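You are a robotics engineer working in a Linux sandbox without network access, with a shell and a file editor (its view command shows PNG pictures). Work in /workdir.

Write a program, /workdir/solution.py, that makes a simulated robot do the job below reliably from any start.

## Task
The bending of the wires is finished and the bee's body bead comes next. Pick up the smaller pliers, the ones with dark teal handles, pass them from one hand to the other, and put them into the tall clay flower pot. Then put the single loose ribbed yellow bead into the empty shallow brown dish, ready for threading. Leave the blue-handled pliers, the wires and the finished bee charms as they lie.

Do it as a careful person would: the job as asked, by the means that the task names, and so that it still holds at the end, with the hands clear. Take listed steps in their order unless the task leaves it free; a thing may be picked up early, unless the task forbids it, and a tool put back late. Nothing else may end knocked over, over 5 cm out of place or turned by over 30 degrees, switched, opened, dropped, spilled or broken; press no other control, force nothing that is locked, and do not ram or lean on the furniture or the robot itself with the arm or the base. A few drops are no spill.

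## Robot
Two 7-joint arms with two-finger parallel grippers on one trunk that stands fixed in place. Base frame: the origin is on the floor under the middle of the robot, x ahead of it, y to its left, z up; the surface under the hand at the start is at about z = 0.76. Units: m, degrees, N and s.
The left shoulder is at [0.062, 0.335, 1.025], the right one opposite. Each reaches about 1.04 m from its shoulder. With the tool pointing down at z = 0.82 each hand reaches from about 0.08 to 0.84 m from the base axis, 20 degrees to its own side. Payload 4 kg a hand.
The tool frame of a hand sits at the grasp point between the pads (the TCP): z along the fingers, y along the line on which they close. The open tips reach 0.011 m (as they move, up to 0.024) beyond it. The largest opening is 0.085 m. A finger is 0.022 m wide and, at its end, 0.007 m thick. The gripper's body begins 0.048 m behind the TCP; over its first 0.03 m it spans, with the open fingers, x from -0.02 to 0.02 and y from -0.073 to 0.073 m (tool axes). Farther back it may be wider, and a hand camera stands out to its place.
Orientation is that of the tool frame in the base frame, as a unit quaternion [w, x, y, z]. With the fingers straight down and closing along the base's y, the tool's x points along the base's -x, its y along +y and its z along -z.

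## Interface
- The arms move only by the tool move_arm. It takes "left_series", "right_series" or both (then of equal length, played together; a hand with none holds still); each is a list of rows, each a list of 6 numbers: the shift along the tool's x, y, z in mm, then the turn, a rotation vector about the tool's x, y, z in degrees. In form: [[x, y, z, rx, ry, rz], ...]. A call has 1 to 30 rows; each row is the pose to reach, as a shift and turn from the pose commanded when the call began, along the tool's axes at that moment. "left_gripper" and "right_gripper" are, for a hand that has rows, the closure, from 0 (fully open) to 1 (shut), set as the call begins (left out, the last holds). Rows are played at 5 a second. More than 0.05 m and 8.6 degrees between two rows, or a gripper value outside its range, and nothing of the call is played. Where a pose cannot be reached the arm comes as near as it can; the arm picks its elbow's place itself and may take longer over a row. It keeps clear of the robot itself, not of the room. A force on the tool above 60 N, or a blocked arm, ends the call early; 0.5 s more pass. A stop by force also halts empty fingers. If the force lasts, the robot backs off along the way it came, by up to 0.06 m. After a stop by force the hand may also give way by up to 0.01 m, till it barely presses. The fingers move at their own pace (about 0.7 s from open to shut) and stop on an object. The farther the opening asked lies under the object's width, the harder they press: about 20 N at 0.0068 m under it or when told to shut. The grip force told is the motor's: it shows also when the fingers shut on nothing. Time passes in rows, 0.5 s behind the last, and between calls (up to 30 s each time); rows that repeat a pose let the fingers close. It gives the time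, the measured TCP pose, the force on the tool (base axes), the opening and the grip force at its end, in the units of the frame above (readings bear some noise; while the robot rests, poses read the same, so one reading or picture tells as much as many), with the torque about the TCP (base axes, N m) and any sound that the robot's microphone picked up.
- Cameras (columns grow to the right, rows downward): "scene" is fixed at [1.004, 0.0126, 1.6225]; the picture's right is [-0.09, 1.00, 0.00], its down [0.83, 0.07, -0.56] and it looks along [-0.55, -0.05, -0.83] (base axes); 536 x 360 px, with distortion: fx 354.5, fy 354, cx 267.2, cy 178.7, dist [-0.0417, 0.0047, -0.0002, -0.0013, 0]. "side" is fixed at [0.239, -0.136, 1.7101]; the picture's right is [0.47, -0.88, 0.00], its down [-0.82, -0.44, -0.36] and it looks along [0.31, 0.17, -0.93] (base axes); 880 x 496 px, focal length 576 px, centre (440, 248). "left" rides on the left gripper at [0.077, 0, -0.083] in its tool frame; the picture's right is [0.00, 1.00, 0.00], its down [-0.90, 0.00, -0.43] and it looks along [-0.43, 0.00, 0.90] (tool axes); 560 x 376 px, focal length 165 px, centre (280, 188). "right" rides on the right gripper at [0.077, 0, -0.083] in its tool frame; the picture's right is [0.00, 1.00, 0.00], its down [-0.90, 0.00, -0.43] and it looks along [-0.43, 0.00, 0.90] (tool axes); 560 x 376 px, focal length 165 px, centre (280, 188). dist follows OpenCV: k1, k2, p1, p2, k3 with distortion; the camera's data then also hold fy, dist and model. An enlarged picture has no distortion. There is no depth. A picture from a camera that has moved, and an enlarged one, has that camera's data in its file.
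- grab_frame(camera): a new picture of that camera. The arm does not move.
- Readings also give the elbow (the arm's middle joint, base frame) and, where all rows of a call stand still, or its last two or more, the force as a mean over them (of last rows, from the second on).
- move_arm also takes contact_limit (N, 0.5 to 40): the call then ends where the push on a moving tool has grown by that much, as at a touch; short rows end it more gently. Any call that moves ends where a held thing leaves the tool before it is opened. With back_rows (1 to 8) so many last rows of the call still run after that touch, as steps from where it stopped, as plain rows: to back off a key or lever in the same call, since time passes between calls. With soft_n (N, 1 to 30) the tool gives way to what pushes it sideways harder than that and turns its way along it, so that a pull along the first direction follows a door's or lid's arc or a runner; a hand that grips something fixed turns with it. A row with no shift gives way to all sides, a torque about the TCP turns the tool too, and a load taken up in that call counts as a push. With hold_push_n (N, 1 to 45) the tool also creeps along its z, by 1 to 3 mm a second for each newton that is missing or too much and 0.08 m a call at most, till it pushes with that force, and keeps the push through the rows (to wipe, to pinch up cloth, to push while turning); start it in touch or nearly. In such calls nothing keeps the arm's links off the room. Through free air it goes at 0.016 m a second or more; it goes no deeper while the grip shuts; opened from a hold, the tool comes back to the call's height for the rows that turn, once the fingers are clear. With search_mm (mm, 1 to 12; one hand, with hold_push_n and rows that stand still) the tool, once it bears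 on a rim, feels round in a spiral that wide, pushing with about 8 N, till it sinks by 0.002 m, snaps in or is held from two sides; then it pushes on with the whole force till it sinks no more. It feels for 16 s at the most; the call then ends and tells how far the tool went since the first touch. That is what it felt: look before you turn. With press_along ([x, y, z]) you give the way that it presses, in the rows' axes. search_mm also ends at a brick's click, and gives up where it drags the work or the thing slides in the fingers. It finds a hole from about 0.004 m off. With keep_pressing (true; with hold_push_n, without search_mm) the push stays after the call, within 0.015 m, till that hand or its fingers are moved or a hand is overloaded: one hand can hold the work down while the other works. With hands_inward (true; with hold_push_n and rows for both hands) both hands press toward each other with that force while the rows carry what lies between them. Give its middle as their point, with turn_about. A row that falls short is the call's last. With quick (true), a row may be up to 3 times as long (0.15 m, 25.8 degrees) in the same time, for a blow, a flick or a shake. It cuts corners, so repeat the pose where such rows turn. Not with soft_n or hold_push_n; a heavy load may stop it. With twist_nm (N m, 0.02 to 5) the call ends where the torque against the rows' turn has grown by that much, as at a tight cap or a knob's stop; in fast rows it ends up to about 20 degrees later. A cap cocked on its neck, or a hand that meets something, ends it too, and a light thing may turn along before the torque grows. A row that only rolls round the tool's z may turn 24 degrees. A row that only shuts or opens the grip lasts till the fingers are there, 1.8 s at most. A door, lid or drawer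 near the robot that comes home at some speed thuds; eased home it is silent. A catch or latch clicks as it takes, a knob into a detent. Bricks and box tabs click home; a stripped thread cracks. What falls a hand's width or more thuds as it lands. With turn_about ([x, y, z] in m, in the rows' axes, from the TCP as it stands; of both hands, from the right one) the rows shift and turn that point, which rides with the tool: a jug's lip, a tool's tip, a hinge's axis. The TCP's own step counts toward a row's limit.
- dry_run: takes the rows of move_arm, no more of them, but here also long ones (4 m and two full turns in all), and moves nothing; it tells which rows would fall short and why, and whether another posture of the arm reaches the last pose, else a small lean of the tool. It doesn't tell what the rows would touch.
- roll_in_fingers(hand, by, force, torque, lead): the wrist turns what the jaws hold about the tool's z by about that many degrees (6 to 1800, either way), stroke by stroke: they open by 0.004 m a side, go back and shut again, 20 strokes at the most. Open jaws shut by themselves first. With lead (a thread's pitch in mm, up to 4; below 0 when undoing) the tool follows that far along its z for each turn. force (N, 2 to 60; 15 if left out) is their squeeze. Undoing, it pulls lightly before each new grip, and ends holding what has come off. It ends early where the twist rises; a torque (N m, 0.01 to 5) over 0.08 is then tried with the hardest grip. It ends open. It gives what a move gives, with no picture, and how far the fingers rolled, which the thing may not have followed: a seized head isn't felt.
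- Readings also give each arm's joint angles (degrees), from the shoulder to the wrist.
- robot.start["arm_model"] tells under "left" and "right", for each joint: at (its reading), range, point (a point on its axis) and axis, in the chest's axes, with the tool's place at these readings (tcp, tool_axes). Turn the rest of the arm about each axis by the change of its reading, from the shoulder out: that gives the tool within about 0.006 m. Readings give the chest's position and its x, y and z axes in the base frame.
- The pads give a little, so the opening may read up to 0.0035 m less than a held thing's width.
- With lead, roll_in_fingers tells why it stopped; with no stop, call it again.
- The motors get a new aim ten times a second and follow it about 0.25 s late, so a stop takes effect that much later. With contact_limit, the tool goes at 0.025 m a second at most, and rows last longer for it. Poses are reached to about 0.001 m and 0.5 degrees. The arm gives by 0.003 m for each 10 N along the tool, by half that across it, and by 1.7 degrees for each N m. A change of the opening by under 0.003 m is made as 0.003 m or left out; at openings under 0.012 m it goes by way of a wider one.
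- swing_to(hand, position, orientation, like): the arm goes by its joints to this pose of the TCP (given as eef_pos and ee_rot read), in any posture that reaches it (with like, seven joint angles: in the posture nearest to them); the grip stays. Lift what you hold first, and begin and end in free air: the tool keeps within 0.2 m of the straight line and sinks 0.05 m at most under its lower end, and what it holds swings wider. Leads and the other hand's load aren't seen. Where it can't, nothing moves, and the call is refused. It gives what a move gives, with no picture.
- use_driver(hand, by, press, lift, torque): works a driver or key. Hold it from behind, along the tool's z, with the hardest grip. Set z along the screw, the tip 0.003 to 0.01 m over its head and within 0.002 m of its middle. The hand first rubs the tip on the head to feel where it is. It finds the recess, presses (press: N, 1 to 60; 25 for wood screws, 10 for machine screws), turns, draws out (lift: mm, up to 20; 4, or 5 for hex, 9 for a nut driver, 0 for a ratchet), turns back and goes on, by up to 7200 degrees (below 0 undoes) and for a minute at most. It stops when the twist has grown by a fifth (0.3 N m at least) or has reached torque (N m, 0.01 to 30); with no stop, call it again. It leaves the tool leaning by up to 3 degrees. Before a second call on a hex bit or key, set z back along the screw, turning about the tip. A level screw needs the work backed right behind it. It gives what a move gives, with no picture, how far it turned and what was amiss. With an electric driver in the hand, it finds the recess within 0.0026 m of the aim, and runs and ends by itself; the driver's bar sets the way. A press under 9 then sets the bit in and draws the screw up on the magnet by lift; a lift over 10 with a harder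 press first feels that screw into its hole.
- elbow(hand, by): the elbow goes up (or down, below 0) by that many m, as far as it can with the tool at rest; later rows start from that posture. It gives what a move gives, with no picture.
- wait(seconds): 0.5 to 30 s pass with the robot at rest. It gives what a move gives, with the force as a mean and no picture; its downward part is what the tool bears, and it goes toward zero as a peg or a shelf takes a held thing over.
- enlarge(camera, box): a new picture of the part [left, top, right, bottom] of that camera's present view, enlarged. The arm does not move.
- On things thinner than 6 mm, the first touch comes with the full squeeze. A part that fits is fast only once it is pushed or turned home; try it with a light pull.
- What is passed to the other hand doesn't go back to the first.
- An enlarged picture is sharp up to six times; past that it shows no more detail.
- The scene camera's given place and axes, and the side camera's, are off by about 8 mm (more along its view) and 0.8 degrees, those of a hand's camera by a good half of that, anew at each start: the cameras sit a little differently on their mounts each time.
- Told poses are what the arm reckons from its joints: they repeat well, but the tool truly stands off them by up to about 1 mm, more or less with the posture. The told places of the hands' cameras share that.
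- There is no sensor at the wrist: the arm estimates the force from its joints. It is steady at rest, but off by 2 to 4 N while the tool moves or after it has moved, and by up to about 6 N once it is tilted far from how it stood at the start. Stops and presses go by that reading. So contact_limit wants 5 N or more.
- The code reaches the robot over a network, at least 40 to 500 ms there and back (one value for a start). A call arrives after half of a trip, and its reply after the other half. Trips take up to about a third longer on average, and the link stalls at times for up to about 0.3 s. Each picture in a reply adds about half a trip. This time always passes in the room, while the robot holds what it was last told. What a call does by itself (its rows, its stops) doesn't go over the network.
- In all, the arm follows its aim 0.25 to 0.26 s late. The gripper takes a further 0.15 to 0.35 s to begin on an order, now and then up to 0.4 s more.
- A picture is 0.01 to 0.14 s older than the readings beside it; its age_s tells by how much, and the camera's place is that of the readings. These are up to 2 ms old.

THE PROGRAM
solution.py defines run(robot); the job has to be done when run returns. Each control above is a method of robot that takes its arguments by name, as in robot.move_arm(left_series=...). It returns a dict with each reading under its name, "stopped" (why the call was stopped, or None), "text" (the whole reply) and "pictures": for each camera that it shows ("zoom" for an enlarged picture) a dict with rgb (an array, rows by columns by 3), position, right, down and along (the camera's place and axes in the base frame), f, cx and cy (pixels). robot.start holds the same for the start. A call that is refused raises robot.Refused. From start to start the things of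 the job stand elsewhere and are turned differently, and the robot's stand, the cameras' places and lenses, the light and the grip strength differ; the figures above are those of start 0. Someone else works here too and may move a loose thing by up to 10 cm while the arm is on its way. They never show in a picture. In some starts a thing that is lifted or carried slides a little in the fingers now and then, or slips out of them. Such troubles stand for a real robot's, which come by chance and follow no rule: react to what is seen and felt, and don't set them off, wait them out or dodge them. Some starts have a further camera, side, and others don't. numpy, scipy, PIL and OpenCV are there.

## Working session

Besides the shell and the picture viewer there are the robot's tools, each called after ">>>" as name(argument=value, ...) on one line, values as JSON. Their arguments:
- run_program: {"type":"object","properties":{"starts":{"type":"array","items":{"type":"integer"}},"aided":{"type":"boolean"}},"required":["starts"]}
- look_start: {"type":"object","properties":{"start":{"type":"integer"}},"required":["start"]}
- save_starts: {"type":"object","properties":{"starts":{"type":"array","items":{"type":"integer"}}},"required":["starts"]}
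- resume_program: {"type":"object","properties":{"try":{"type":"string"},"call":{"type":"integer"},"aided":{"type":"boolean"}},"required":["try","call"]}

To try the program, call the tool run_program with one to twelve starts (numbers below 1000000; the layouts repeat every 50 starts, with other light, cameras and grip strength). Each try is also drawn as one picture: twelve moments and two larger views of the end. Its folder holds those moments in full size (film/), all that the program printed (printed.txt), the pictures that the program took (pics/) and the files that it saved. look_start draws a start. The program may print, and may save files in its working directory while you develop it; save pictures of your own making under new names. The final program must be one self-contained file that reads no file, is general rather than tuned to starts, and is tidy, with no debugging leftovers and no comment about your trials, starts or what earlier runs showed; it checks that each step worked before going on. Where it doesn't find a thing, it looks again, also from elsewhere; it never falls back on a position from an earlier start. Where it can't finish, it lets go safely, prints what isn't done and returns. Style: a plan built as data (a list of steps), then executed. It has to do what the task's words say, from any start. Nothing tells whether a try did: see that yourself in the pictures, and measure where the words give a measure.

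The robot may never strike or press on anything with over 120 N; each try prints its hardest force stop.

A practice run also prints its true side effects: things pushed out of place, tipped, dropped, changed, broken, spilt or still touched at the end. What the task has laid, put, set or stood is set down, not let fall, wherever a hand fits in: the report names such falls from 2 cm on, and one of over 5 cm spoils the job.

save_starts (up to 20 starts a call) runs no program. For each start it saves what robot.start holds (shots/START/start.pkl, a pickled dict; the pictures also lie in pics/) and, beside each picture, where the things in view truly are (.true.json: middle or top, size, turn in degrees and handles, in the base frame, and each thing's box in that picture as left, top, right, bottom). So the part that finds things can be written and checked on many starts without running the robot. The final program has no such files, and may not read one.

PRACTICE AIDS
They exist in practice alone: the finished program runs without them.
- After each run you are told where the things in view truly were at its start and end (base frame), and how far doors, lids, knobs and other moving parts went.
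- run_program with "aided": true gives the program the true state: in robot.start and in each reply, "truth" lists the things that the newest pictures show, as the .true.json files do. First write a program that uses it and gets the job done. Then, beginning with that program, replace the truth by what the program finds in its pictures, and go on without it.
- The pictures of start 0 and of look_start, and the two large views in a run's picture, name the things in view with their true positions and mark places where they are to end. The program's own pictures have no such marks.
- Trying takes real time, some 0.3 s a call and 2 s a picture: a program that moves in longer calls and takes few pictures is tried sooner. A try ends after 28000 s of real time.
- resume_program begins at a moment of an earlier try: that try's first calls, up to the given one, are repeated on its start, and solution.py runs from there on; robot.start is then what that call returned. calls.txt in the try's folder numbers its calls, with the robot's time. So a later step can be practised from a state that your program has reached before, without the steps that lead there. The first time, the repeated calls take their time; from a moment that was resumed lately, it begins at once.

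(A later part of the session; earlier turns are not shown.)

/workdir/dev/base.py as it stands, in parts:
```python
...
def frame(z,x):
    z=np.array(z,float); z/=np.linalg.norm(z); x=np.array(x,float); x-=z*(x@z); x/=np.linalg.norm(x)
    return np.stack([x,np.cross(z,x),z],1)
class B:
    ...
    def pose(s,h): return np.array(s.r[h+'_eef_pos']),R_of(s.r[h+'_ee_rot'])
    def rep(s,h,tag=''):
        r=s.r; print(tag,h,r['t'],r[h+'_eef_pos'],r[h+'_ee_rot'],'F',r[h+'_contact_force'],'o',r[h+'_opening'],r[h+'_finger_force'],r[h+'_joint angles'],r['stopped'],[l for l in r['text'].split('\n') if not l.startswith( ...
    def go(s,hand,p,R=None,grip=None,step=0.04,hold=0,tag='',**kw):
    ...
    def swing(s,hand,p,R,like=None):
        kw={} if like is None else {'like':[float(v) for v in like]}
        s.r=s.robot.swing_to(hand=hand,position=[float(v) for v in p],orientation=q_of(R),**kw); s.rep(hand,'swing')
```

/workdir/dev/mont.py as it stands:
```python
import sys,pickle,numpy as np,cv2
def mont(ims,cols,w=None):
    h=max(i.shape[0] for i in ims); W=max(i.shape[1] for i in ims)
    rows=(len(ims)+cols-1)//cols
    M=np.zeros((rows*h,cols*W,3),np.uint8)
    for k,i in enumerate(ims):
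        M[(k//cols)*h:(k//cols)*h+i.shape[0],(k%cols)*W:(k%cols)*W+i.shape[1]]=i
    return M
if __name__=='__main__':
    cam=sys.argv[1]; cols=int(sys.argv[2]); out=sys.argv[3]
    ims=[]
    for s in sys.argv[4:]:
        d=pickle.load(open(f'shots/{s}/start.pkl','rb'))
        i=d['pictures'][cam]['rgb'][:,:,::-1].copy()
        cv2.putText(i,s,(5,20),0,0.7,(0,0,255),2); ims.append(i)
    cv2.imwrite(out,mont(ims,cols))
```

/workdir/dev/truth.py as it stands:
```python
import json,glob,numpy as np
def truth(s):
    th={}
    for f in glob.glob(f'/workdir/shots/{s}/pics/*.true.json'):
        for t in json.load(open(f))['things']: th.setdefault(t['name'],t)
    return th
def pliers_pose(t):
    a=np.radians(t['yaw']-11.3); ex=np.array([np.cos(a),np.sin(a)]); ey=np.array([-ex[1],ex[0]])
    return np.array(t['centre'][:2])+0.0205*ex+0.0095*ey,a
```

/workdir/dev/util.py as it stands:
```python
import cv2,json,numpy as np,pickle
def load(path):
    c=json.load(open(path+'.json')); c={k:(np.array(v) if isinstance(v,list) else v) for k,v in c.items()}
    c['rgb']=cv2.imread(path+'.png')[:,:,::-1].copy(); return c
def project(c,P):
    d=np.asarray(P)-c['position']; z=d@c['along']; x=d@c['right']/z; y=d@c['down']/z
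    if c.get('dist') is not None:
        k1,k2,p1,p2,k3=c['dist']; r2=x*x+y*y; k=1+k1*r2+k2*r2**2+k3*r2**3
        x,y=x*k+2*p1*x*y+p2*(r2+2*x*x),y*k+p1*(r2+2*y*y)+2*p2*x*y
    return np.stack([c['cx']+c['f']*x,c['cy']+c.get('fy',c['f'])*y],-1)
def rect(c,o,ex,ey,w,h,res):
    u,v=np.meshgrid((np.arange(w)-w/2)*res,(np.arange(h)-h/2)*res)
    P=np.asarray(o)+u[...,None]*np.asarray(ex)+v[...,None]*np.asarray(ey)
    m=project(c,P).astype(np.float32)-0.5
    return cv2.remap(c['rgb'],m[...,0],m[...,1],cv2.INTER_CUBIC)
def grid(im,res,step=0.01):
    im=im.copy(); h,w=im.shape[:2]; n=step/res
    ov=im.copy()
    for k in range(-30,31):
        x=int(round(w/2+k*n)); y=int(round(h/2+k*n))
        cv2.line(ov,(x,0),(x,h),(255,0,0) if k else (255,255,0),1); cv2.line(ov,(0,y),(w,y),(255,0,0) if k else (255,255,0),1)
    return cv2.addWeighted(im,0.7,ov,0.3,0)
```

View /tmp/a.png

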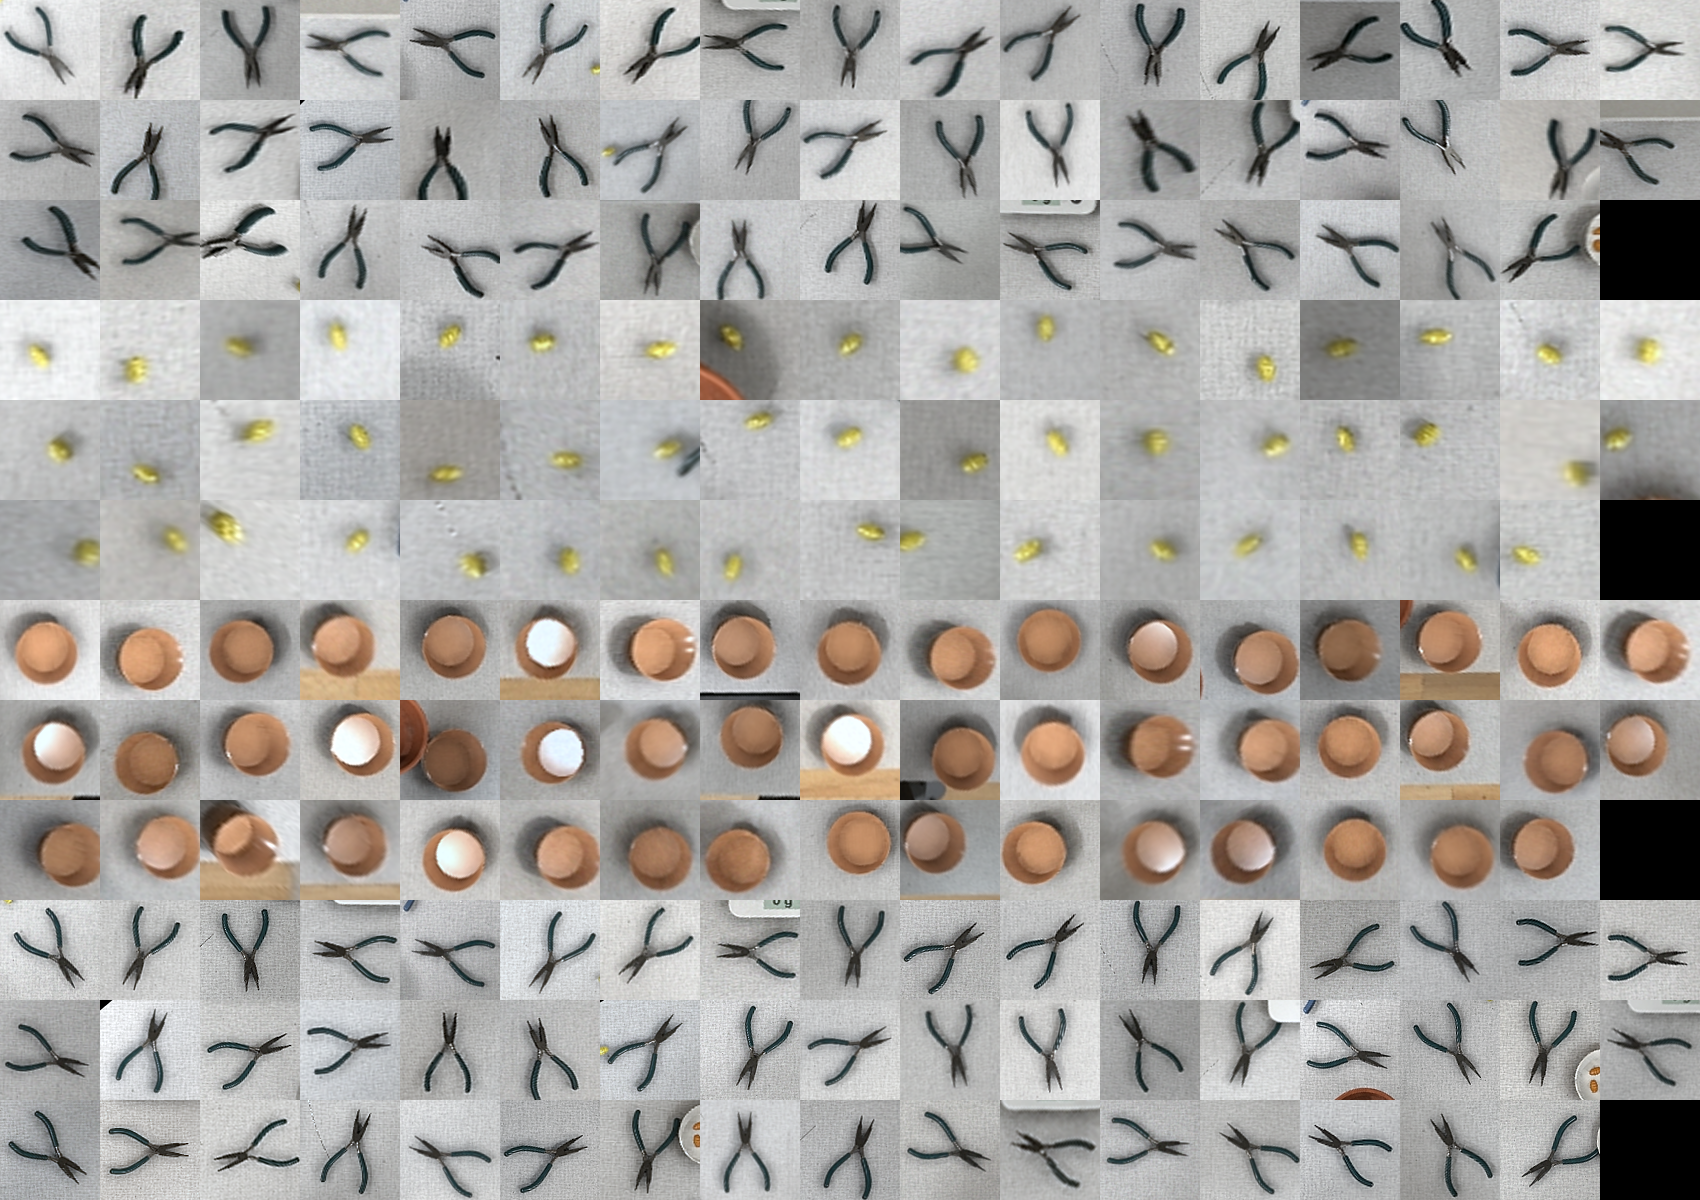

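```bash
cd /workdir; mkdir -p src; cat > src/a_geometry.py <<'E'
"""Pass the teal pliers from hand to hand into the flower pot, then put the loose bead into the dish."""
from collections import namedtuple

import cv2
import numpy as np
from scipy.optimize import least_squares, minimize
from scipy.spatial.transform import Rotation

# ----------------------------------------------------------------------------- geometry (m, degrees)

TABLE = 0.76
UP = np.array([0.0, 0.0, 1.0])
WORK_AREA = (0.15, 1.15, -0.6, 0.6)  # x from, x to, y from, y to


def unit(v):
    v = np.asarray(v, float)
    return v / np.linalg.norm(v)


def wrap(angle):
    return (angle + 180.0) % 360.0 - 180.0


def azimuth(v):
    return float(np.degrees(np.arctan2(v[1], v[0])))


def level(angle):
    """The level unit vector at that azimuth."""
    return np.array([np.cos(np.radians(angle)), np.sin(np.radians(angle)), 0.0])


def turn(vector):
    """The rotation matrix of a rotation vector in degrees."""
    return Rotation.from_rotvec(np.array(vector, float), degrees=True).as_matrix()


def turn_vector(matrix):
    return Rotation.from_matrix(matrix).as_rotvec(degrees=True)


def axes_from(z, x):
    """Axes with that z, and with x as near as may be to the one given."""
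    z = unit(z)
    x = unit(x - z * np.dot(x, z))
    return np.column_stack([x, np.cross(z, x), z])


def flat_distance(a, b):
    return float(np.hypot(a[0] - b[0], a[1] - b[1]))


def ramp(value, low, high):
    return np.clip((value - low) / (high - low), 0.0, 1.0)


def floor_grid(area, step, z):
    x, y = np.meshgrid(np.arange(area[0], area[1], step), np.arange(area[2], area[3], step))
    return np.stack([x, y, np.full_like(x, z)], -1)


def area_round(point, half):
    return point[0] - half, point[0] + half, point[1] - half, point[1] + half


class Pose:
    """A place and the axes there; `a @ b` chains two poses."""

    def __init__(self, p, axes):
        self.p = np.array(p, float)
        self.axes = np.array(axes, float)
        self.x, self.y, self.z = self.axes.T

    def __matmul__(self, other):
        return Pose(self.place(other.p), self.axes @ other.axes)

    def inverse(self):
        return Pose(-self.p @ self.axes, self.axes.T)

    def place(self, points):
        return self.p + np.asarray(points) @ self.axes.T

    def local(self, points):
        return (np.asarray(points) - self.p) @ self.axes

    def shifted(self, by):
        return Pose(self.p + by, self.axes)

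    def apart(self, other):
        """Distance and angle to another pose."""
        return np.linalg.norm(self.p - other.p), np.linalg.norm(turn_vector(self.axes.T @ other.axes))


E
cat > src/b_view.py <<'E'
# ----------------------------------------------------------------------------- pictures

class View:
    """A picture with its camera, in colours relative to the table's."""

    def __init__(self, picture, white=None, mount_error=(0.0, 0.0, 0.0)):
        self.axes = np.array([picture["right"], picture["down"], picture["along"]], float)
        self.position = np.array(picture["position"], float) + np.asarray(mount_error) @ self.axes
        self.focal = np.array([picture["f"], picture.get("fy") or picture["f"]], float)
        self.centre = np.array([picture["cx"], picture["cy"]], float) - 0.5
        self.dist = picture.get("dist")
        self.rgb = np.asarray(picture["rgb"], np.float32)
        self.size = np.array(self.rgb.shape[1::-1])
        self.white = self.table_colour() if white is None else white
        self.rgb = self.rgb / self.white
        self.colours = self.classify(cv2.GaussianBlur(self.rgb, (0, 0), 0.6))

    @staticmethod
    def classify(rgb):
        """How much each pixel looks like each material, from 0 to 1."""
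        r, g, b = np.moveaxis(rgb, -1, 0)
        light = (r + g + b) / 3
        red = (r - g) / (r + g + 0.06)
        warm = (g - b) / (g + b + 0.06)
        tint = np.abs(red) + np.abs(warm)
        return {
            "light": light,
            "red": red,
            "warm": warm,
            "grey": ramp(tint, 0.14, 0.07) * ramp(light, 0.3, 0.45),
            "black": ramp(tint, 0.2, 0.1) * ramp(light, 0.42, 0.3),
            "pot": ramp(red, 0.2, 0.27) * ramp(warm, 0.0, 0.06),
            "dish": ramp(red, 0.07, 0.13) * ramp(red, 0.34, 0.27) * ramp(warm, 0.04, 0.1),
            "yellow": ramp(warm, 0.08, 0.24) * ramp(np.abs(red), 0.12, 0.07) * ramp(g, 0.25, 0.4),
            "teal": ramp(-red, 0.04, 0.16) * ramp(-warm, 0.17, 0.11) * ramp(warm, 0.09, 0.04)
            * ramp(light, 0.75, 0.55),
        }

    def table_colour(self):
        samples = self.sample(self.rgb, floor_grid((0.45, 0.9, -0.3, 0.3), 0.01, TABLE)).reshape(-1, 3)
        samples = samples[(samples.sum(1) > 250) & (samples.min(1) > 0.7 * samples.max(1))]
        return np.median(samples, 0) if len(samples) > 20 else np.full(3, 185.0, np.float32)

    def project(self, points):
        """Pixel places of points; those out of the field of view land far outside the picture."""
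        local = (np.asarray(points) - self.position) @ self.axes.T
        xy = local[..., :2] / np.maximum(local[..., 2:], 1e-6)
        if self.dist is not None:
            k1, k2, p1, p2, k3 = self.dist
            xy = np.clip(xy, -2.0, 2.0)
            x, y = xy[..., 0], xy[..., 1]
            r2 = x * x + y * y
            near = np.minimum(r2, 1.5)
            gain = 1 + near * (k1 + near * (k2 + near * k3))
            xy = np.stack([x * gain + 2 * p1 * x * y + p2 * (r2 + 2 * x * x),
                           y * gain + p1 * (r2 + 2 * y * y) + 2 * p2 * x * y], -1)
        return np.clip(self.centre + self.focal * xy, -9999.0, 9999.0)

    def rays(self, pixels):
        """Unit rays through pixels of a picture that has no distortion."""
        xy = (np.asarray(pixels) - self.centre) / self.focal
        rays = np.column_stack([xy, np.ones(len(xy))]) @ self.axes
        return rays / np.linalg.norm(rays, axis=1, keepdims=True)

    def sample(self, image, points, outside=0.0):
        """Values of an image, or of a named colour, where a 2-D array of points appears."""
        image = self.colours[image] if isinstance(image, str) else image
        pixels = self.project(points).astype(np.float32)
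        return cv2.remap(image, pixels[..., 0], pixels[..., 1], cv2.INTER_LINEAR, borderValue=[outside] * 3)

    def pixel_size(self, point):
        return float((point - self.position) @ self.axes[2] / self.focal[0])


def pad_outline(opening):
    """Points just inside and just outside the finger pads' outline, in the tool frame."""
    inside, outside = [], []
    for side in (-1, 1):
        y = side * opening / 2
        edges = [([(x, y, 0.011) for x in np.linspace(-0.007, 0.007, 12)], (0, 0, 1)),
                 ([(-0.011, y, z) for z in np.linspace(-0.022, 0.006, 16)], (-1, 0, 0)),
                 ([(0.0105, y + side * t, 0.0105) for t in np.linspace(0.001, 0.005, 6)], (0, 0, 1))]
        for points, normal in edges:
            inside += points
            outside += [normal] * len(points)
    return np.array(inside), np.array(outside, float)


def mount_error(view, tool, opening):
    """How far a hand's camera sits from its told place (camera axes), from where it sees the open pads."""
    points, normals = pad_outline(opening)
    points, normals = tool.place(points), normals @ tool.axes.T
    light = np.log(np.minimum(view.colours["light"], 0.8) + 0.1).astype(np.float32)

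    def contrast(errors, margin):
        seen = points - (errors @ view.axes)[:, None]
        step = view.sample(light, seen + margin * normals) - view.sample(light, seen - margin * normals)
        return np.clip(step, -0.2, 1.5).mean(1) - 200.0 * (errors ** 2).sum(1)

    best = np.zeros(3)
    for span, step, margin in ((0.016, 0.0012, 0.002), (0.002, 0.0004, 0.001), (0.0006, 0.0002, 0.0007)):
        ticks = np.arange(-span, span + step / 2, step)
        errors = best + np.stack(np.meshgrid(ticks, ticks, ticks), -1).reshape(-1, 3)
        scores = contrast(errors, margin)
        best = errors[np.argmax(scores)]
    return best, float(scores.max())


E
cat > dev/lib.py <<'E'
import glob,sys,pickle,json
sys.path.insert(0,'/workdir/dev')
for _f in sorted(glob.glob('/workdir/src/*.py')): exec(compile(open(_f).read(),_f,'exec'))
from truth import truth,pliers_pose
from mont import mont
from util import load
def start(s): return pickle.load(open(f'/workdir/shots/{s}/start.pkl','rb'))
def tool_of(d,h):
    w,x,y,z=d[h+'_ee_rot']; return Pose(d[h+'_eef_pos'],Rotation.from_quat([x,y,z,w]).as_matrix())
E
cat > dev/t_cal.py <<'E'
from lib import *
import time
E=[];ims=[]
for s in range(50):
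    d=start(s)
    for h in('left','right'):
        v=View(d['pictures'][h]); t=tool_of(d,h); t0=time.time()
        e,sc=mount_error(v,t,d[h+'_opening']); E.append([*(e*1000),sc])
        v=View(d['pictures'][h],None,e)
        im=cv2.resize(d['pictures'][h]['rgb'][195:295,170:390,::-1],None,fx=2.5,fy=2.5,interpolation=cv2.INTER_CUBIC)
        for u in v.project(t.place(pad_outline(d[h+'_opening'])[0])): cv2.circle(im,tuple(int(k) for k in (u+0.5-[170,195])*2.5),1,(0,0,255),-1)
        cv2.putText(im,f'{s}{h[0]} {np.round(e*1000,1)} {sc:.2f}',(5,15),0,0.5,(0,0,255),1); ims.append(im)
E=np.array(E); print(E.mean(0),E.std(0),E.min(0),E.max(0),time.time()-t0)
o=list(np.argsort(E[:,3])[:6])+list(np.argsort(-np.linalg.norm(E[:,:3],axis=1))[:6])
cv2.imwrite('/tmp/a.png',mont([ims[i] for i in o],3))
E
python3 dev/t_cal.py
```

```text
[-0.226       0.098       2.066       0.34426161] [3.0139217  2.76817557 4.92593585 0.04825364] [-7.4        -6.4        -9.8         0.23168909] [ 8.2         8.         12.6         0.50148871] 0.17113327980041504
```

View /tmp/a.png

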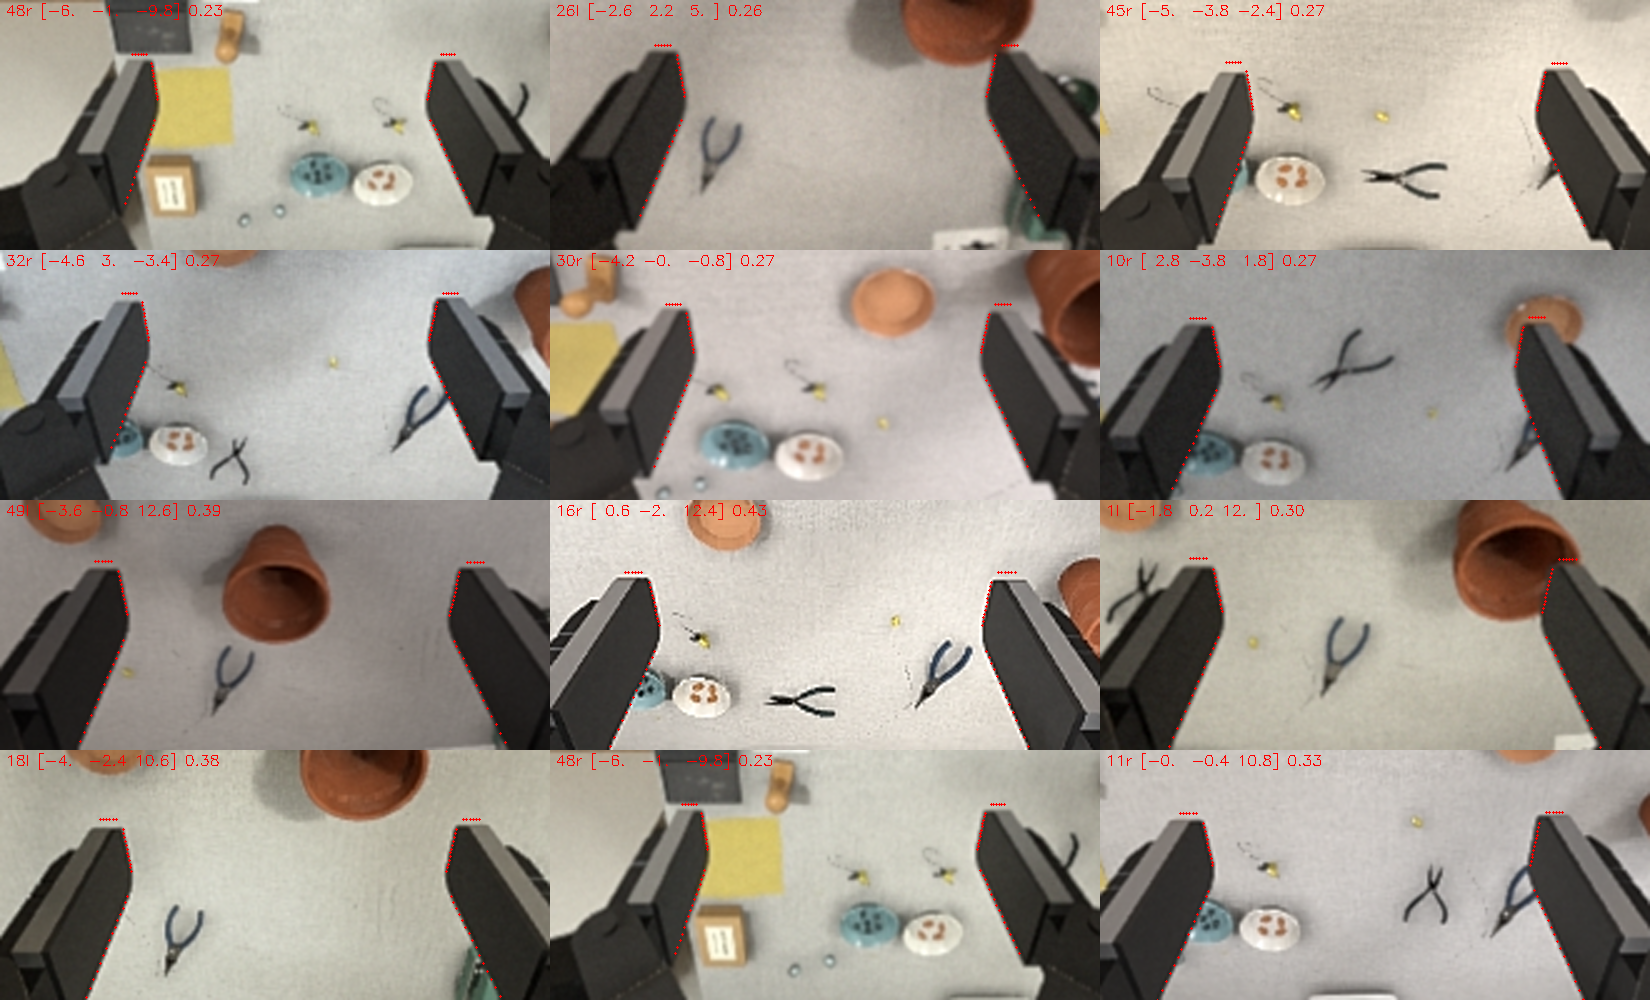

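```bash
cd /workdir; cat dev/base.py > solution.py; cat >> solution.py <<'E'
import pickle
def run(robot):
    b=B(robot); out=[]
    def shot(h,box,tag):
        r=robot.enlarge(camera=h,box=box)
        out.append((tag,h,r['pictures']['zoom'],b.pose(h),b.r[h+'_opening'],r['truth']))
    for h,sg in(('right',-1),('left',1)):
        shot(h,[190,195,370,315],'pads')
        c=np.array([0.55,sg*0.42,0.76]) if h=='left' else np.array([0.52,-0.36,0.76])
        D=frame([0,0,-1],[0,-sg*1,0])
        b.swing(h,c+[0,0,0.2],D)
        for yaw,tilt,dist in((-90,0,0.06),(-30,0,0.16),(0,0,0.05),(0,35,0.08),(30,-20,0.1),(90,0,0.06),(90,20,0.13)):
            R=Rot.from_euler('ZY',[yaw,-tilt],degrees=True).as_matrix()@frame([0,0,-1],[1,0,0])
            b.go(h,c-R[:,2]*dist,R,hold=1)
            shot(h,[140,60,420,248],'sfm')
        shot(h,[190,195,370,315],'pads')
        b.go(h,c+[0,0,0.25])
    pickle.dump(out,open('cal.pkl','wb'))
E
```

```text
(no output)
```

>>> run_program(starts=[0,16,48,49], aided=true)

```text
start 0: the program ran to its end; ended at 65 s after 36 calls; force stops 0; side effects: none; picture: runs/007_start0/film.png
truly, at the start (base frame, m): round nose pliers middle [0.714, -0.126, 0.764], turned -131.0 degrees; clay plant pot middle [0.56, 0.066, 0.816], turned 176.0 degrees; ribbed bead middle [0.81, -0.057, 0.766], turned -143.0 degrees; bead dish middle [0.51, -0.166, 0.771], turned 108.0 degrees
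truly, at the end (base frame, m): round nose pliers middle [0.714, -0.126, 0.764], turned -131.0 degrees; clay plant pot middle [0.56, 0.066, 0.816], turned 176.0 degrees; ribbed bead middle [0.81, -0.057, 0.766], turned -143.0 degrees; bead dish middle [0.51, -0.166, 0.771], turned 108.0 degrees; rubber stamp middle [0.555, -0.572, 0.799], turned -10.0 degrees; pair of wings middle [0.686, 0.574, 0.765], turned -87.0 degrees; wing dish middle [0.705, 0.575, 0.771], turned -90.0 degrees; bee charm middle [0.719, -0.327, 0.765], turned -55.0 degrees; pair of wings middle [0.705, 0.577, 0.765], turned -94.0 degrees; order card middle [0.45, -0.568, 0.76], turned -2.0 degrees; pair of wings middle [0.724, 0.575, 0.765], turned -84.0 degrees; bee charm middle [0.726, -0.469, 0.765], turned -42.0 degrees; stock drawer middle [0.596, -0.35, 0.633], slid to 0.0 (shut 0.0, open 0.32); round bead middle [0.821, -0.445, 0.77], turned -21.0 degrees; round bead middle [0.827, -0.421, 0.77], turned -80.0 degrees; pliers handle middle [0.742, -0.141, 0.764], turned to 22.6 degrees (shut 0.0, open 23.0)
truly, parts that move: stock drawer slides from 0 (shut) to 320 (open) mm: 0 at the start, 0 to 0 on the way, 0 at the end; pliers handle turns from 0 (shut) to 23 (open) degrees: 22.6 at the start, 22.6 to 22.6 on the way, 22.6 at the end; tool drawer slides from 0 (shut) to 320 (open) mm: 0 at the start, 0 to 0 on the way, 0 at the end; punch drawer slides from 0 (shut) to 50 (open) mm: 0 at the start, 0 to 0 on the way, 0 at the end; punch lever turns from 0 (shut) to 24 (open) degrees: -0 at the start, -0 to -0 on the way, -0 at the end
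-0.4, 0.4] o 0.0853 0.1 [4.3, 36.8, 12.3, 101.5, -10.5, 42.8, -76.8] None []
 right 14.3 [0.519, -0.36, 0.9204] [-0.005, 0.967, -0.256, 0.002] F [0.1, -0.6, -0.7] o 0.0853 0.0 [-6.2, 27.4, -2.8, 95.1, 1.0, 57.2, -26.6] None []
 right 16.9 [0.5195, -0.3608, 0.8096] [0.001, 1.0, -0.001, 0.0] F [1.3, 0.4, 0.3] o 0.0853 0.1 [-10.4, 38.2, -9.8, 101.6, 9.5, 41.0, -4.6] None []
 right 20.0 [0.4745, -0.3594, 0.8258] [0.002, 0.954, -0.001, 0.298] F [1.1, -0.6, 0.3] o 0.0853 0.0 [-4.8, 29.0, 3.0, 144.5, 10.9, -28.5, -4.3] None []
 right 23.9 [0.5494, -0.3429, 0.8536] [0.045, 0.951, 0.257, -0.166] F [0.4, 1.0, 1.2] o 0.0853 0.0 [-2.8, 48.8, -12.9, 72.8, 17.6, 78.5, 16.5] None []
 right 27.6 [0.52, -0.3601, 0.8203] [0.001, 0.708, 0.706, -0.001] F [0.7, -0.3, -0.3] o 0.0853 0.1 [-24.3, 41.2, -31.9, 100.6, 28.8, 46.6, 68.4] None []
 right 30.3 [0.5199, -0.405, 0.8827] [-0.12, 0.697, 0.696, 0.123] F [0.7, 0.2, 0.8] o 0.0853 0.1 [-48.8, 44.9, -46.9, 91.1, 13.4, 59.1, 93.3] None []
 right 33.7 [0.5208, -0.3593, 1.0103] [-0.121, 0.697, 0.696, 0.123] F [-0.4, -0.4, 0.0] o 0.0853 0.0 [-46.8, 35.1, -52.6, 82.1, 7.6, 74.8, 87.9] None []
swing left 37.5 [0.5501, 0.4201, 0.9601] [0.001, 0.708, -0.707, 0.002] F [-1.4, 1.2, -0.1] o 0.0853 0.0 [6.0, 30.8, 27.0, 83.8, -14.7, 68.8, 113.0] None []
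 left 39.5 [0.55, 0.4202, 0.8196] [0.0, 0.707, -0.707, -0.003] F [-0.9, 1.2, 0.7] o 0.0853 0.0 [4.1, 41.5, 23.3, 94.1, -20.0, 48.7, 117.4] None []
 left 43.3 [0.5489, 0.4201, 0.9204] [-0.002, 0.966, -0.26, 0.002] F [-0.8, 1.7, -0.7] o 0.0853 0.1 [15.0, 35.9, 42.1, 88.6, -25.7, 65.1, 62.6] None []
 left 46.2 [0.5504, 0.4197, 0.8095] [0.001, 1.0, 0.0, -0.002] F [-0.5, 0.9, 0.5] o 0.0853 0.0 [15.8, 47.4, 44.1, 94.9, -39.0, 54.4, 42.8] None []
 left 50.3 [0.5039, 0.4204, 0.826] [0.002, 0.953, -0.001, 0.301] F [-0.7, 0.2, 1.7] o 0.0853 0.1 [-0.3, 32.2, 25.2, 137.8, -131.7, 32.4, 147.1] None []
 left 54.9 [0.58, 0.4375, 0.8541] [0.046, 0.951, 0.257, -0.167] F [-0.8, 0.0, 0.2] o 0.0853 0.1 [-32.6, 62.7, -47.9, 57.6, -149.1, -91.0, 143.5] None []
 left 58.7 [0.5489, 0.4197, 0.8196] [0.001, 0.707, 0.707, 0.001] F [-1.1, -0.5, 0.7] o 0.0853 0.0 [-29.5, 44.5, -31.5, 93.2, -151.5, -50.3, 76.9] None []
 left 61.4 [0.5508, 0.3754, 0.8824] [-0.124, 0.696, 0.696, 0.124] F [-1.1, 0.9, -0.4] o 0.0853 0.1 [-6.5, 38.1, -21.9, 91.5, -142.2, -62.8, 57.7] None []
 left 64.7 [0.5502, 0.4195, 1.0099] [-0.124, 0.697, 0.695, 0.123] F [0.2, 0.4, -0.1] o 0.0853 0.1 [-13.7, 29.6, -25.3, 80.5, -147.2, -78.1, 72.6] None []

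start 16: the program ran to its end; ended at 62 s after 36 calls; force stops 0; side effects: none; picture: runs/007_start16/film.png
truly, at the start (base frame, m): round nose pliers middle [0.925, -0.207, 0.764], turned -79.0 degrees; clay plant pot middle [0.665, 0.231, 0.816], turned 170.0 degrees; ribbed bead middle [0.746, -0.05, 0.766], turned -10.0 degrees; bead dish middle [0.553, -0.3, 0.771], turned 100.0 degrees
truly, at the end (base frame, m): round nose pliers middle [0.925, -0.207, 0.764], turned -79.0 degrees; clay plant pot middle [0.665, 0.231, 0.816], turned 170.0 degrees; ribbed bead middle [0.746, -0.05, 0.766], turned -10.0 degrees; bead dish middle [0.553, -0.3, 0.771], turned 100.0 degrees; pair of wings middle [0.736, 0.524, 0.765], turned -87.0 degrees; wing dish middle [0.755, 0.525, 0.771], turned -90.0 degrees; pair of wings middle [0.755, 0.527, 0.765], turned -94.0 degrees; pair of wings middle [0.774, 0.525, 0.765], turned -84.0 degrees; rubber stamp middle [0.605, -0.622, 0.799], turned -10.0 degrees; order card middle [0.5, -0.618, 0.76], turned -2.0 degrees; bee charm middle [0.769, -0.377, 0.765], turned -55.0 degrees; bee charm middle [0.776, -0.519, 0.765], turned -42.0 degrees; tool drawer middle [0.646, 0.5, 0.633], slid to 0.0 (shut 0.0, open 0.32); stock drawer middle [0.646, -0.4, 0.633], slid to 0.0 (shut 0.0, open 0.32); vise jaw middle [0.429, 0.77, 0.824], slid to 0.01 (shut 0.0, open 0.03); steel bench block middle [0.79, 0.695, 0.769], turned -90.0 degrees
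truly, parts that move: stock drawer slides from 0 (shut) to 320 (open) mm: 0 at the start, 0 to 0 on the way, 0 at the end; tool drawer slides from 0 (shut) to 320 (open) mm: 0 at the start, 0 to 0 on the way, 0 at the end; vise jaw slides from 0 (shut) to 30 (open) mm: 10 at the start, 10 to 10 on the way, 10 at the end; punch drawer slides from 0 (shut) to 50 (open) mm: 0 at the start, 0 to 0 on the way, 0 at the end; vise crank turns from 0 (shut) to 2690 (open) degrees: 900 at the start, 900 to 900 on the way, 900 at the end
 2.3] o 0.0851 0.0 [35.5, 54.0, 68.3, 102.8, -55.7, 65.0, -37.8] None []
 right 13.2 [0.5201, -0.3591, 0.9202] [0.0, 0.966, -0.258, 0.003] F [0.9, 0.9, 1.9] o 0.0851 0.1 [34.3, 38.3, 62.2, 96.5, -36.4, 67.6, 7.4] None []
 right 15.7 [0.5195, -0.3603, 0.8097] [0.002, 1.0, 0.001, -0.003] F [-0.6, 1.1, 0.1] o 0.0851 0.0 [26.1, 45.0, 47.4, 102.9, -41.4, 51.4, 40.5] None []
 right 20.1 [0.4737, -0.3598, 0.8254] [0.001, 0.953, 0.0, 0.303] F [0.0, 1.3, 1.0] o 0.0851 0.1 [-25.1, 32.1, -23.5, 144.5, -14.4, -30.7, 23.5] None []
 right 24.0 [0.5496, -0.3428, 0.8542] [0.043, 0.951, 0.254, -0.169] F [-1.0, -0.8, 1.5] o 0.0851 0.0 [9.5, 48.3, 11.4, 72.9, 0.9, 77.2, 29.0] None []
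 right 27.6 [0.5202, -0.3605, 0.8201] [0.001, 0.707, 0.708, 0.004] F [0.0, -0.2, 2.3] o 0.0851 0.1 [-11.2, 37.0, -10.5, 101.5, 9.1, 41.8, 86.0] None []
 right 30.1 [0.5208, -0.4042, 0.8818] [-0.124, 0.696, 0.698, 0.119] F [-0.3, 1.1, 0.9] o 0.0851 0.0 [-34.9, 38.3, -22.0, 91.0, -6.3, 59.2, 110.3] None []
 right 33.1 [0.5198, -0.3595, 1.0107] [-0.124, 0.696, 0.698, 0.118] F [-2.3, 1.4, 0.9] o 0.0851 0.2 [-31.6, 28.1, -24.2, 82.4, -8.5, 75.6, 102.1] None []
swing left 36.7 [0.5503, 0.4209, 0.9596] [-0.001, -0.706, 0.708, 0.001] F [1.3, -0.8, -0.4] o 0.0851 0.1 [1.4, 30.3, 19.3, 83.3, -10.2, 68.3, 109.3] None []
 left 38.6 [0.5496, 0.4192, 0.8203] [0.0, 0.709, -0.705, 0.001] F [1.2, 0.9, -0.7] o 0.0851 0.1 [-0.2, 40.5, 16.5, 94.2, -14.7, 47.4, 112.6] None []
 left 42.0 [0.5507, 0.4192, 0.9204] [-0.001, 0.965, -0.26, -0.002] F [1.1, 0.5, -1.6] o 0.0851 0.1 [11.2, 34.9, 35.3, 87.6, -21.3, 64.5, 58.7] None []
 left 44.8 [0.55, 0.4205, 0.8092] [0.001, 1.0, 0.002, 0.001] F [-1.3, 0.4, 1.0] o 0.0851 0.1 [12.4, 45.4, 37.9, 95.2, -34.2, 51.4, 39.1] None []
 left 48.7 [0.5045, 0.4205, 0.8259] [0.0, 0.954, 0.0, 0.3] F [1.1, 2.1, -3.6] o 0.0851 0.0 [-58.2, 46.7, -56.8, 135.7, -47.9, -33.1, 74.7] None []
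 left 53.3 [0.5789, 0.4358, 0.8543] [0.048, 0.952, 0.252, -0.165] F [-1.7, -1.4, -1.8] o 0.0851 0.0 [-32.8, 62.5, -48.1, 58.3, -149.2, -90.5, 143.8] None []
 left 56.8 [0.5503, 0.4204, 0.8203] [-0.003, 0.708, 0.707, 0.001] F [1.5, 0.6, -1.4] o 0.0851 0.0 [-28.4, 44.3, -30.0, 92.7, -152.7, -50.6, 77.9] None []
 left 59.2 [0.5501, 0.3759, 0.8823] [-0.12, 0.694, 0.699, 0.124] F [1.2, 1.6, -1.1] o 0.0851 0.0 [-6.7, 37.7, -21.7, 91.9, -142.4, -62.2, 57.5] None []
 left 62.3 [0.551, 0.4203, 1.0105] [-0.122, 0.695, 0.698, 0.123] F [0.7, -0.3, -1.0] o 0.0851 0.1 [-13.7, 29.6, -25.1, 80.2, -147.5, -78.1, 72.6] None []

start 48: the program ran to its end; ended at 72 s after 36 calls; force stops 0; side effects: clay pot tipped; clay pot was pushed out of place; picture: runs/007_start48/film.png
truly, at the start (base frame, m): round nose pliers middle [0.731, -0.192, 0.764], turned 39.0 degrees; clay plant pot middle [0.571, 0.349, 0.816], turned 19.0 degrees; ribbed bead middle [0.773, 0.106, 0.766], turned 37.0 degrees; bead dish middle [0.543, -0.11, 0.771], turned 101.0 degrees; order card middle [0.45, -0.618, 0.76], turned -2.0 degrees
truly, at the end (base frame, m): round nose pliers middle [0.731, -0.192, 0.764], turned 39.0 degrees; clay plant pot middle [0.643, 0.34, 0.811], turned 71.0 degrees; ribbed bead middle [0.773, 0.106, 0.766], turned 37.0 degrees; bead dish middle [0.543, -0.11, 0.771], turned 101.0 degrees; pair of wings middle [0.686, 0.524, 0.765], turned -87.0 degrees; wing dish middle [0.705, 0.525, 0.771], turned -90.0 degrees; pair of wings middle [0.705, 0.527, 0.765], turned -94.0 degrees; pair of wings middle [0.724, 0.525, 0.765], turned -84.0 degrees; bee charm middle [0.719, -0.377, 0.765], turned -55.0 degrees; rubber stamp middle [0.555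, -0.622, 0.799], turned -10.0 degrees; bee charm middle [0.726, -0.519, 0.765], turned -42.0 degrees; pliers handle middle [0.706, -0.172, 0.764], turned to 22.6 degrees (shut 0.0, open 23.0); order card middle [0.45, -0.618, 0.76], turned -2.0 degrees; stock drawer middle [0.596, -0.4, 0.633], slid to 0.0 (shut 0.0, open 0.32); tool drawer middle [0.596, 0.5, 0.633], slid to 0.0 (shut 0.0, open 0.32); punch ram middle [0.87, 0.545, 0.81], slid to -0.0 (shut 0.0, open 0.009)
truly, parts that move: pliers handle turns from 0 (shut) to 23 (open) degrees: 22.6 at the start, 22.6 to 22.6 on the way, 22.6 at the end; stock drawer slides from 0 (shut) to 320 (open) mm: 0 at the start, 0 to 0 on the way, 0 at the end; tool drawer slides from 0 (shut) to 320 (open) mm: 0 at the start, 0 to 0 on the way, 0 at the end; punch ram slides from 0 (shut) to 9 (open) mm: -0 at the start, -0 to -0 on the way, -0 at the end; punch drawer slides from 0 (shut) to 50 (open) mm: 0 at the start, 0 to 0 on the way, 0 at the end; vise jaw slides from 0 (shut) to 30 (open) mm: 10 at the start, 10 to 10 on the way, 10 at the end; punch lever turns from 0 (shut) to 24 (open) degrees: -0 at the start, -0 to -0 on the way, -0 at the end
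02] F [-0.5, 0.1, -0.8] o 0.0852 0.1 [-5.9, 36.6, -2.7, 101.4, 1.7, 42.1, -87.6] None []
 right 21.5 [0.52, -0.3595, 0.9205] [0.0, 0.966, -0.257, 0.001] F [0.1, 1.2, -0.8] o 0.0852 0.1 [-16.5, 29.1, -18.9, 94.2, 10.7, 58.4, -35.6] None []
 right 24.1 [0.5196, -0.3597, 0.8094] [0.0, 1.0, 0.001, -0.002] F [1.6, 0.9, -0.7] o 0.0852 0.1 [-19.2, 40.5, -23.7, 101.0, 22.3, 43.5, -15.7] None []
 right 27.5 [0.4742, -0.3603, 0.8258] [0.002, 0.954, 0.001, 0.3] F [-1.6, -0.3, 0.4] o 0.0852 0.0 [-0.2, 29.2, 9.4, 145.0, 16.9, -29.9, -10.2] None []
 right 31.4 [0.5495, -0.3429, 0.854] [0.043, 0.951, 0.256, -0.166] F [0.0, 2.4, -0.7] o 0.0852 0.0 [-5.7, 49.6, -18.5, 72.4, 21.2, 79.7, 13.5] None []
 right 35.1 [0.5201, -0.3601, 0.8201] [0.002, 0.709, 0.705, -0.001] F [1.8, 0.1, -0.6] o 0.0852 0.1 [-27.1, 42.6, -36.8, 100.6, 33.4, 48.1, 64.3] None []
 right 37.5 [0.5196, -0.4053, 0.8819] [-0.123, 0.695, 0.697, 0.126] F [1.0, 1.1, -1.4] o 0.0852 0.1 [-51.8, 47.8, -53.2, 91.0, 18.9, 60.3, 88.9] None []
 right 40.7 [0.5213, -0.3594, 1.0098] [-0.123, 0.696, 0.696, 0.122] F [-0.5, -0.1, 0.0] o 0.0852 0.1 [-48.9, 37.5, -58.0, 81.7, 11.5, 75.6, 84.6] None []
swing left 45.1 [0.5504, 0.4204, 0.9596] [-0.002, -0.705, 0.709, -0.001] F [-0.6, 1.3, -0.3] o 0.0852 0.0 [-5.5, 29.8, 8.2, 83.0, -4.5, 67.7, 104.8] None []
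 left 47.0 [0.5525, 0.4218, 0.8265] [-0.008, 0.71, -0.704, 0.009] F [-1.5, 2.0, 11.2] o 0.0852 0.2 [-7.2, 39.1, 5.9, 94.3, -5.6, 45.7, 105.1] None []
 left 50.5 [0.5493, 0.4176, 0.9139] [0.0, 0.965, -0.261, -0.01] F [0.4, 1.2, -0.8] o 0.0852 0.1 [4.9, 34.0, 24.2, 87.2, -14.2, 62.9, 52.4] None []
 left 53.4 [0.5494, 0.4211, 0.8097] [0.0, 1.0, 0.001, -0.002] F [-1.7, 1.5, 0.6] o 0.0852 0.1 [7.1, 43.3, 28.7, 94.7, -25.9, 48.9, 32.2] None []
 left 57.0 [0.5043, 0.4201, 0.8265] [0.0, 0.954, -0.001, 0.301] F [0.6, -0.6, -0.4] o 0.0852 0.1 [-52.7, 41.1, -47.1, 135.9, -37.4, -27.0, 62.0] None []
 left 61.4 [0.5796, 0.437, 0.8536] [0.045, 0.952, 0.253, -0.169] F [-2.6, 1.2, 0.9] o 0.0852 0.1 [0.6, 57.9, 37.5, 59.6, -31.8, 92.0, 2.9] None []
 left 65.1 [0.5496, 0.4192, 0.8195] [0.003, 0.706, 0.708, 0.0] F [0.2, 0.5, -0.5] o 0.0852 0.1 [21.2, 50.2, 54.9, 95.4, -46.9, 59.9, -41.1] None []
 left 67.6 [0.551, 0.3752, 0.8824] [-0.123, 0.695, 0.697, 0.124] F [0.2, 0.0, 0.1] o 0.0852 0.1 [44.6, 52.3, 69.4, 93.6, -32.6, 60.8, -62.4] None []
 left 71.6 [0.5505, 0.4194, 1.0093] [-0.123, 0.695, 0.697, 0.124] F [0.3, 1.5, -2.3] o 0.0852 0.0 [41.4, 43.2, 75.9, 82.8, -24.4, 75.0, -59.6] None []

start 49: the program ran to its end; ended at 43 s after 36 calls; force stops 0; side effects: none; picture: runs/007_start49/film.png
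truly, at the start (base frame, m): round nose pliers middle [0.898, -0.253, 0.764], turned 139.0 degrees; clay plant pot middle [0.61, 0.116, 0.816], turned -15.0 degrees; ribbed bead middle [0.846, -0.126, 0.766], turned 54.0 degrees; bead dish middle [0.539, -0.156, 0.771], turned -158.0 degrees
truly, at the end (base frame, m): round nose pliers middle [0.898, -0.253, 0.764], turned 139.0 degrees; clay plant pot middle [0.61, 0.116, 0.816], turned -15.0 degrees; ribbed bead middle [0.846, -0.126, 0.766], turned 54.0 degrees; bead dish middle [0.539, -0.156, 0.771], turned -158.0 degrees; pair of wings middle [0.736, 0.524, 0.765], turned -87.0 degrees; wing dish middle [0.755, 0.525, 0.771], turned -90.0 degrees; pair of wings middle [0.755, 0.527, 0.765], turned -94.0 degrees; pair of wings middle [0.774, 0.525, 0.765], turned -84.0 degrees; rubber stamp middle [0.605, -0.622, 0.799], turned -10.0 degrees; bee charm middle [0.769, -0.377, 0.765], turned -55.0 degrees; order card middle [0.5, -0.618, 0.76], turned -2.0 degrees; bee charm middle [0.776, -0.519, 0.765], turned -42.0 degrees; tool drawer middle [0.646, 0.5, 0.633], slid to 0.0 (shut 0.0, open 0.32); stock drawer middle [0.646, -0.4, 0.633], slid to 0.0 (shut 0.0, open 0.32); vise jaw middle [0.429, 0.77, 0.824], slid to 0.01 (shut 0.0, open 0.03); steel bench block middle [0.79, 0.695, 0.769], turned -90.0 degrees
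truly, parts that move: stock drawer slides from 0 (shut) to 320 (open) mm: 0 at the start, 0 to 0 on the way, 0 at the end; pliers handle turns from 0 (shut) to 23 (open) degrees: 22.6 at the start, 22.6 to 22.6 on the way, 22.6 at the end; tool drawer slides from 0 (shut) to 320 (open) mm: 0 at the start, 0 to 0 on the way, 0 at the end; vise jaw slides from 0 (shut) to 30 (open) mm: 10 at the start, 10 to 10 on the way, 10 at the end; punch drawer slides from 0 (shut) to 50 (open) mm: 0 at the start, 0 to 0 on the way, 0 at the end; vise crank turns from 0 (shut) to 2690 (open) degrees: 900 at the start, 900 to 900 on the way, 900 at the end
: joint 6, 7 at its end (1 is at the shoulder); short by 0.002 m and 7.0 degrees)']
 right 11.9 [0.5203, -0.359, 0.8469] [0.001, -0.466, 0.885, 0.001] F [1.5, 3.6, 1.0] o 0.0853 0.1 [-38.1, 93.1, -116.9, 98.8, 89.1, 116.9, 175.3] None ['right hand out of reach, approached as far as the arm can: row 1 (row 1: joint 6, 7 at its end (1 is at the shoulder); short by 0.003 m and 7.0 degrees)']
 right 12.8 [0.5203, -0.359, 0.8469] [0.001, -0.466, 0.885, 0.001] F [1.5, 3.6, 1.1] o 0.0853 0.1 [-38.1, 93.1, -116.9, 98.8, 89.1, 116.9, 175.3] None ['right hand out of reach, approached as far as the arm can: row 1 (row 1: joint 6, 7 at its end (1 is at the shoulder); short by 0.002 m and 7.0 degrees)']
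 right 17.7 [0.5198, -0.3611, 0.8201] [0.0, 0.708, 0.706, 0.001] F [-0.9, 1.4, 1.5] o 0.0853 0.1 [-44.3, 74.4, -88.8, 99.9, 74.8, 86.1, 34.8] None []
 right 19.2 [0.5193, -0.4045, 0.8823] [-0.122, 0.695, 0.697, 0.124] F [-0.1, 2.7, -2.6] o 0.0853 0.0 [-58.1, 79.2, -100.8, 90.8, 62.6, 88.7, 54.2] None []
 right 20.9 [0.5206, -0.3588, 1.01] [-0.121, 0.695, 0.698, 0.123] F [-0.8, 0.1, -3.1] o 0.0853 0.0 [-52.4, 66.7, -106.5, 82.0, 52.2, 95.9, 50.3] None []
swing left 23.6 [0.5501, 0.4206, 0.96] [-0.001, 0.708, -0.706, 0.0] F [0.1, 0.1, 2.4] o 0.0853 0.0 [0.5, 29.9, 17.7, 83.6, -9.4, 67.8, 108.5] None []
 left 25.2 [0.5496, 0.4194, 0.8203] [0.0, 0.707, -0.707, -0.001] F [1.0, -0.5, 3.0] o 0.0853 0.0 [-0.8, 40.5, 15.4, 94.1, -13.4, 47.4, 111.9] None []
 left 27.9 [0.5496, 0.4205, 0.9201] [0.0, 0.966, -0.26, 0.001] F [1.0, 0.8, 1.3] o 0.0853 0.1 [10.3, 34.4, 33.9, 88.1, -20.6, 63.7, 58.2] None []
 left 29.8 [0.5496, 0.4194, 0.8096] [0.001, 1.0, 0.002, -0.003] F [1.0, -0.5, 1.5] o 0.0853 0.1 [11.9, 45.3, 36.9, 94.8, -33.0, 51.7, 37.8] None []
 left 32.9 [0.5045, 0.4204, 0.8259] [0.0, 0.953, -0.002, 0.302] F [0.3, 1.3, 1.9] o 0.0853 0.0 [-57.3, 45.7, -54.9, 135.9, -45.0, -32.0, 71.9] None []
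 left 36.9 [0.5794, 0.4371, 0.8535] [0.046, 0.952, 0.252, -0.168] F [0.2, -1.3, 2.3] o 0.0853 0.0 [2.2, 58.8, 42.0, 59.8, -35.1, 93.1, 5.1] None []
 left 39.6 [0.5506, 0.4193, 0.8199] [0.001, 0.705, 0.709, 0.0] F [0.0, -0.2, 2.5] o 0.0853 0.1 [23.0, 52.5, 59.5, 95.0, -50.3, 63.0, -38.9] None []
 left 41.1 [0.5501, 0.3751, 0.8825] [-0.123, 0.697, 0.696, 0.123] F [-0.3, -0.8, 0.9] o 0.0853 0.2 [46.1, 55.2, 74.4, 93.8, -37.4, 63.3, -58.2] None []
 left 42.8 [0.5496, 0.42, 1.0103] [-0.122, 0.697, 0.696, 0.123] F [0.9, -1.8, 1.7] o 0.0853 0.1 [42.3, 45.6, 80.8, 83.0, -28.5, 76.7, -55.8] None []
```

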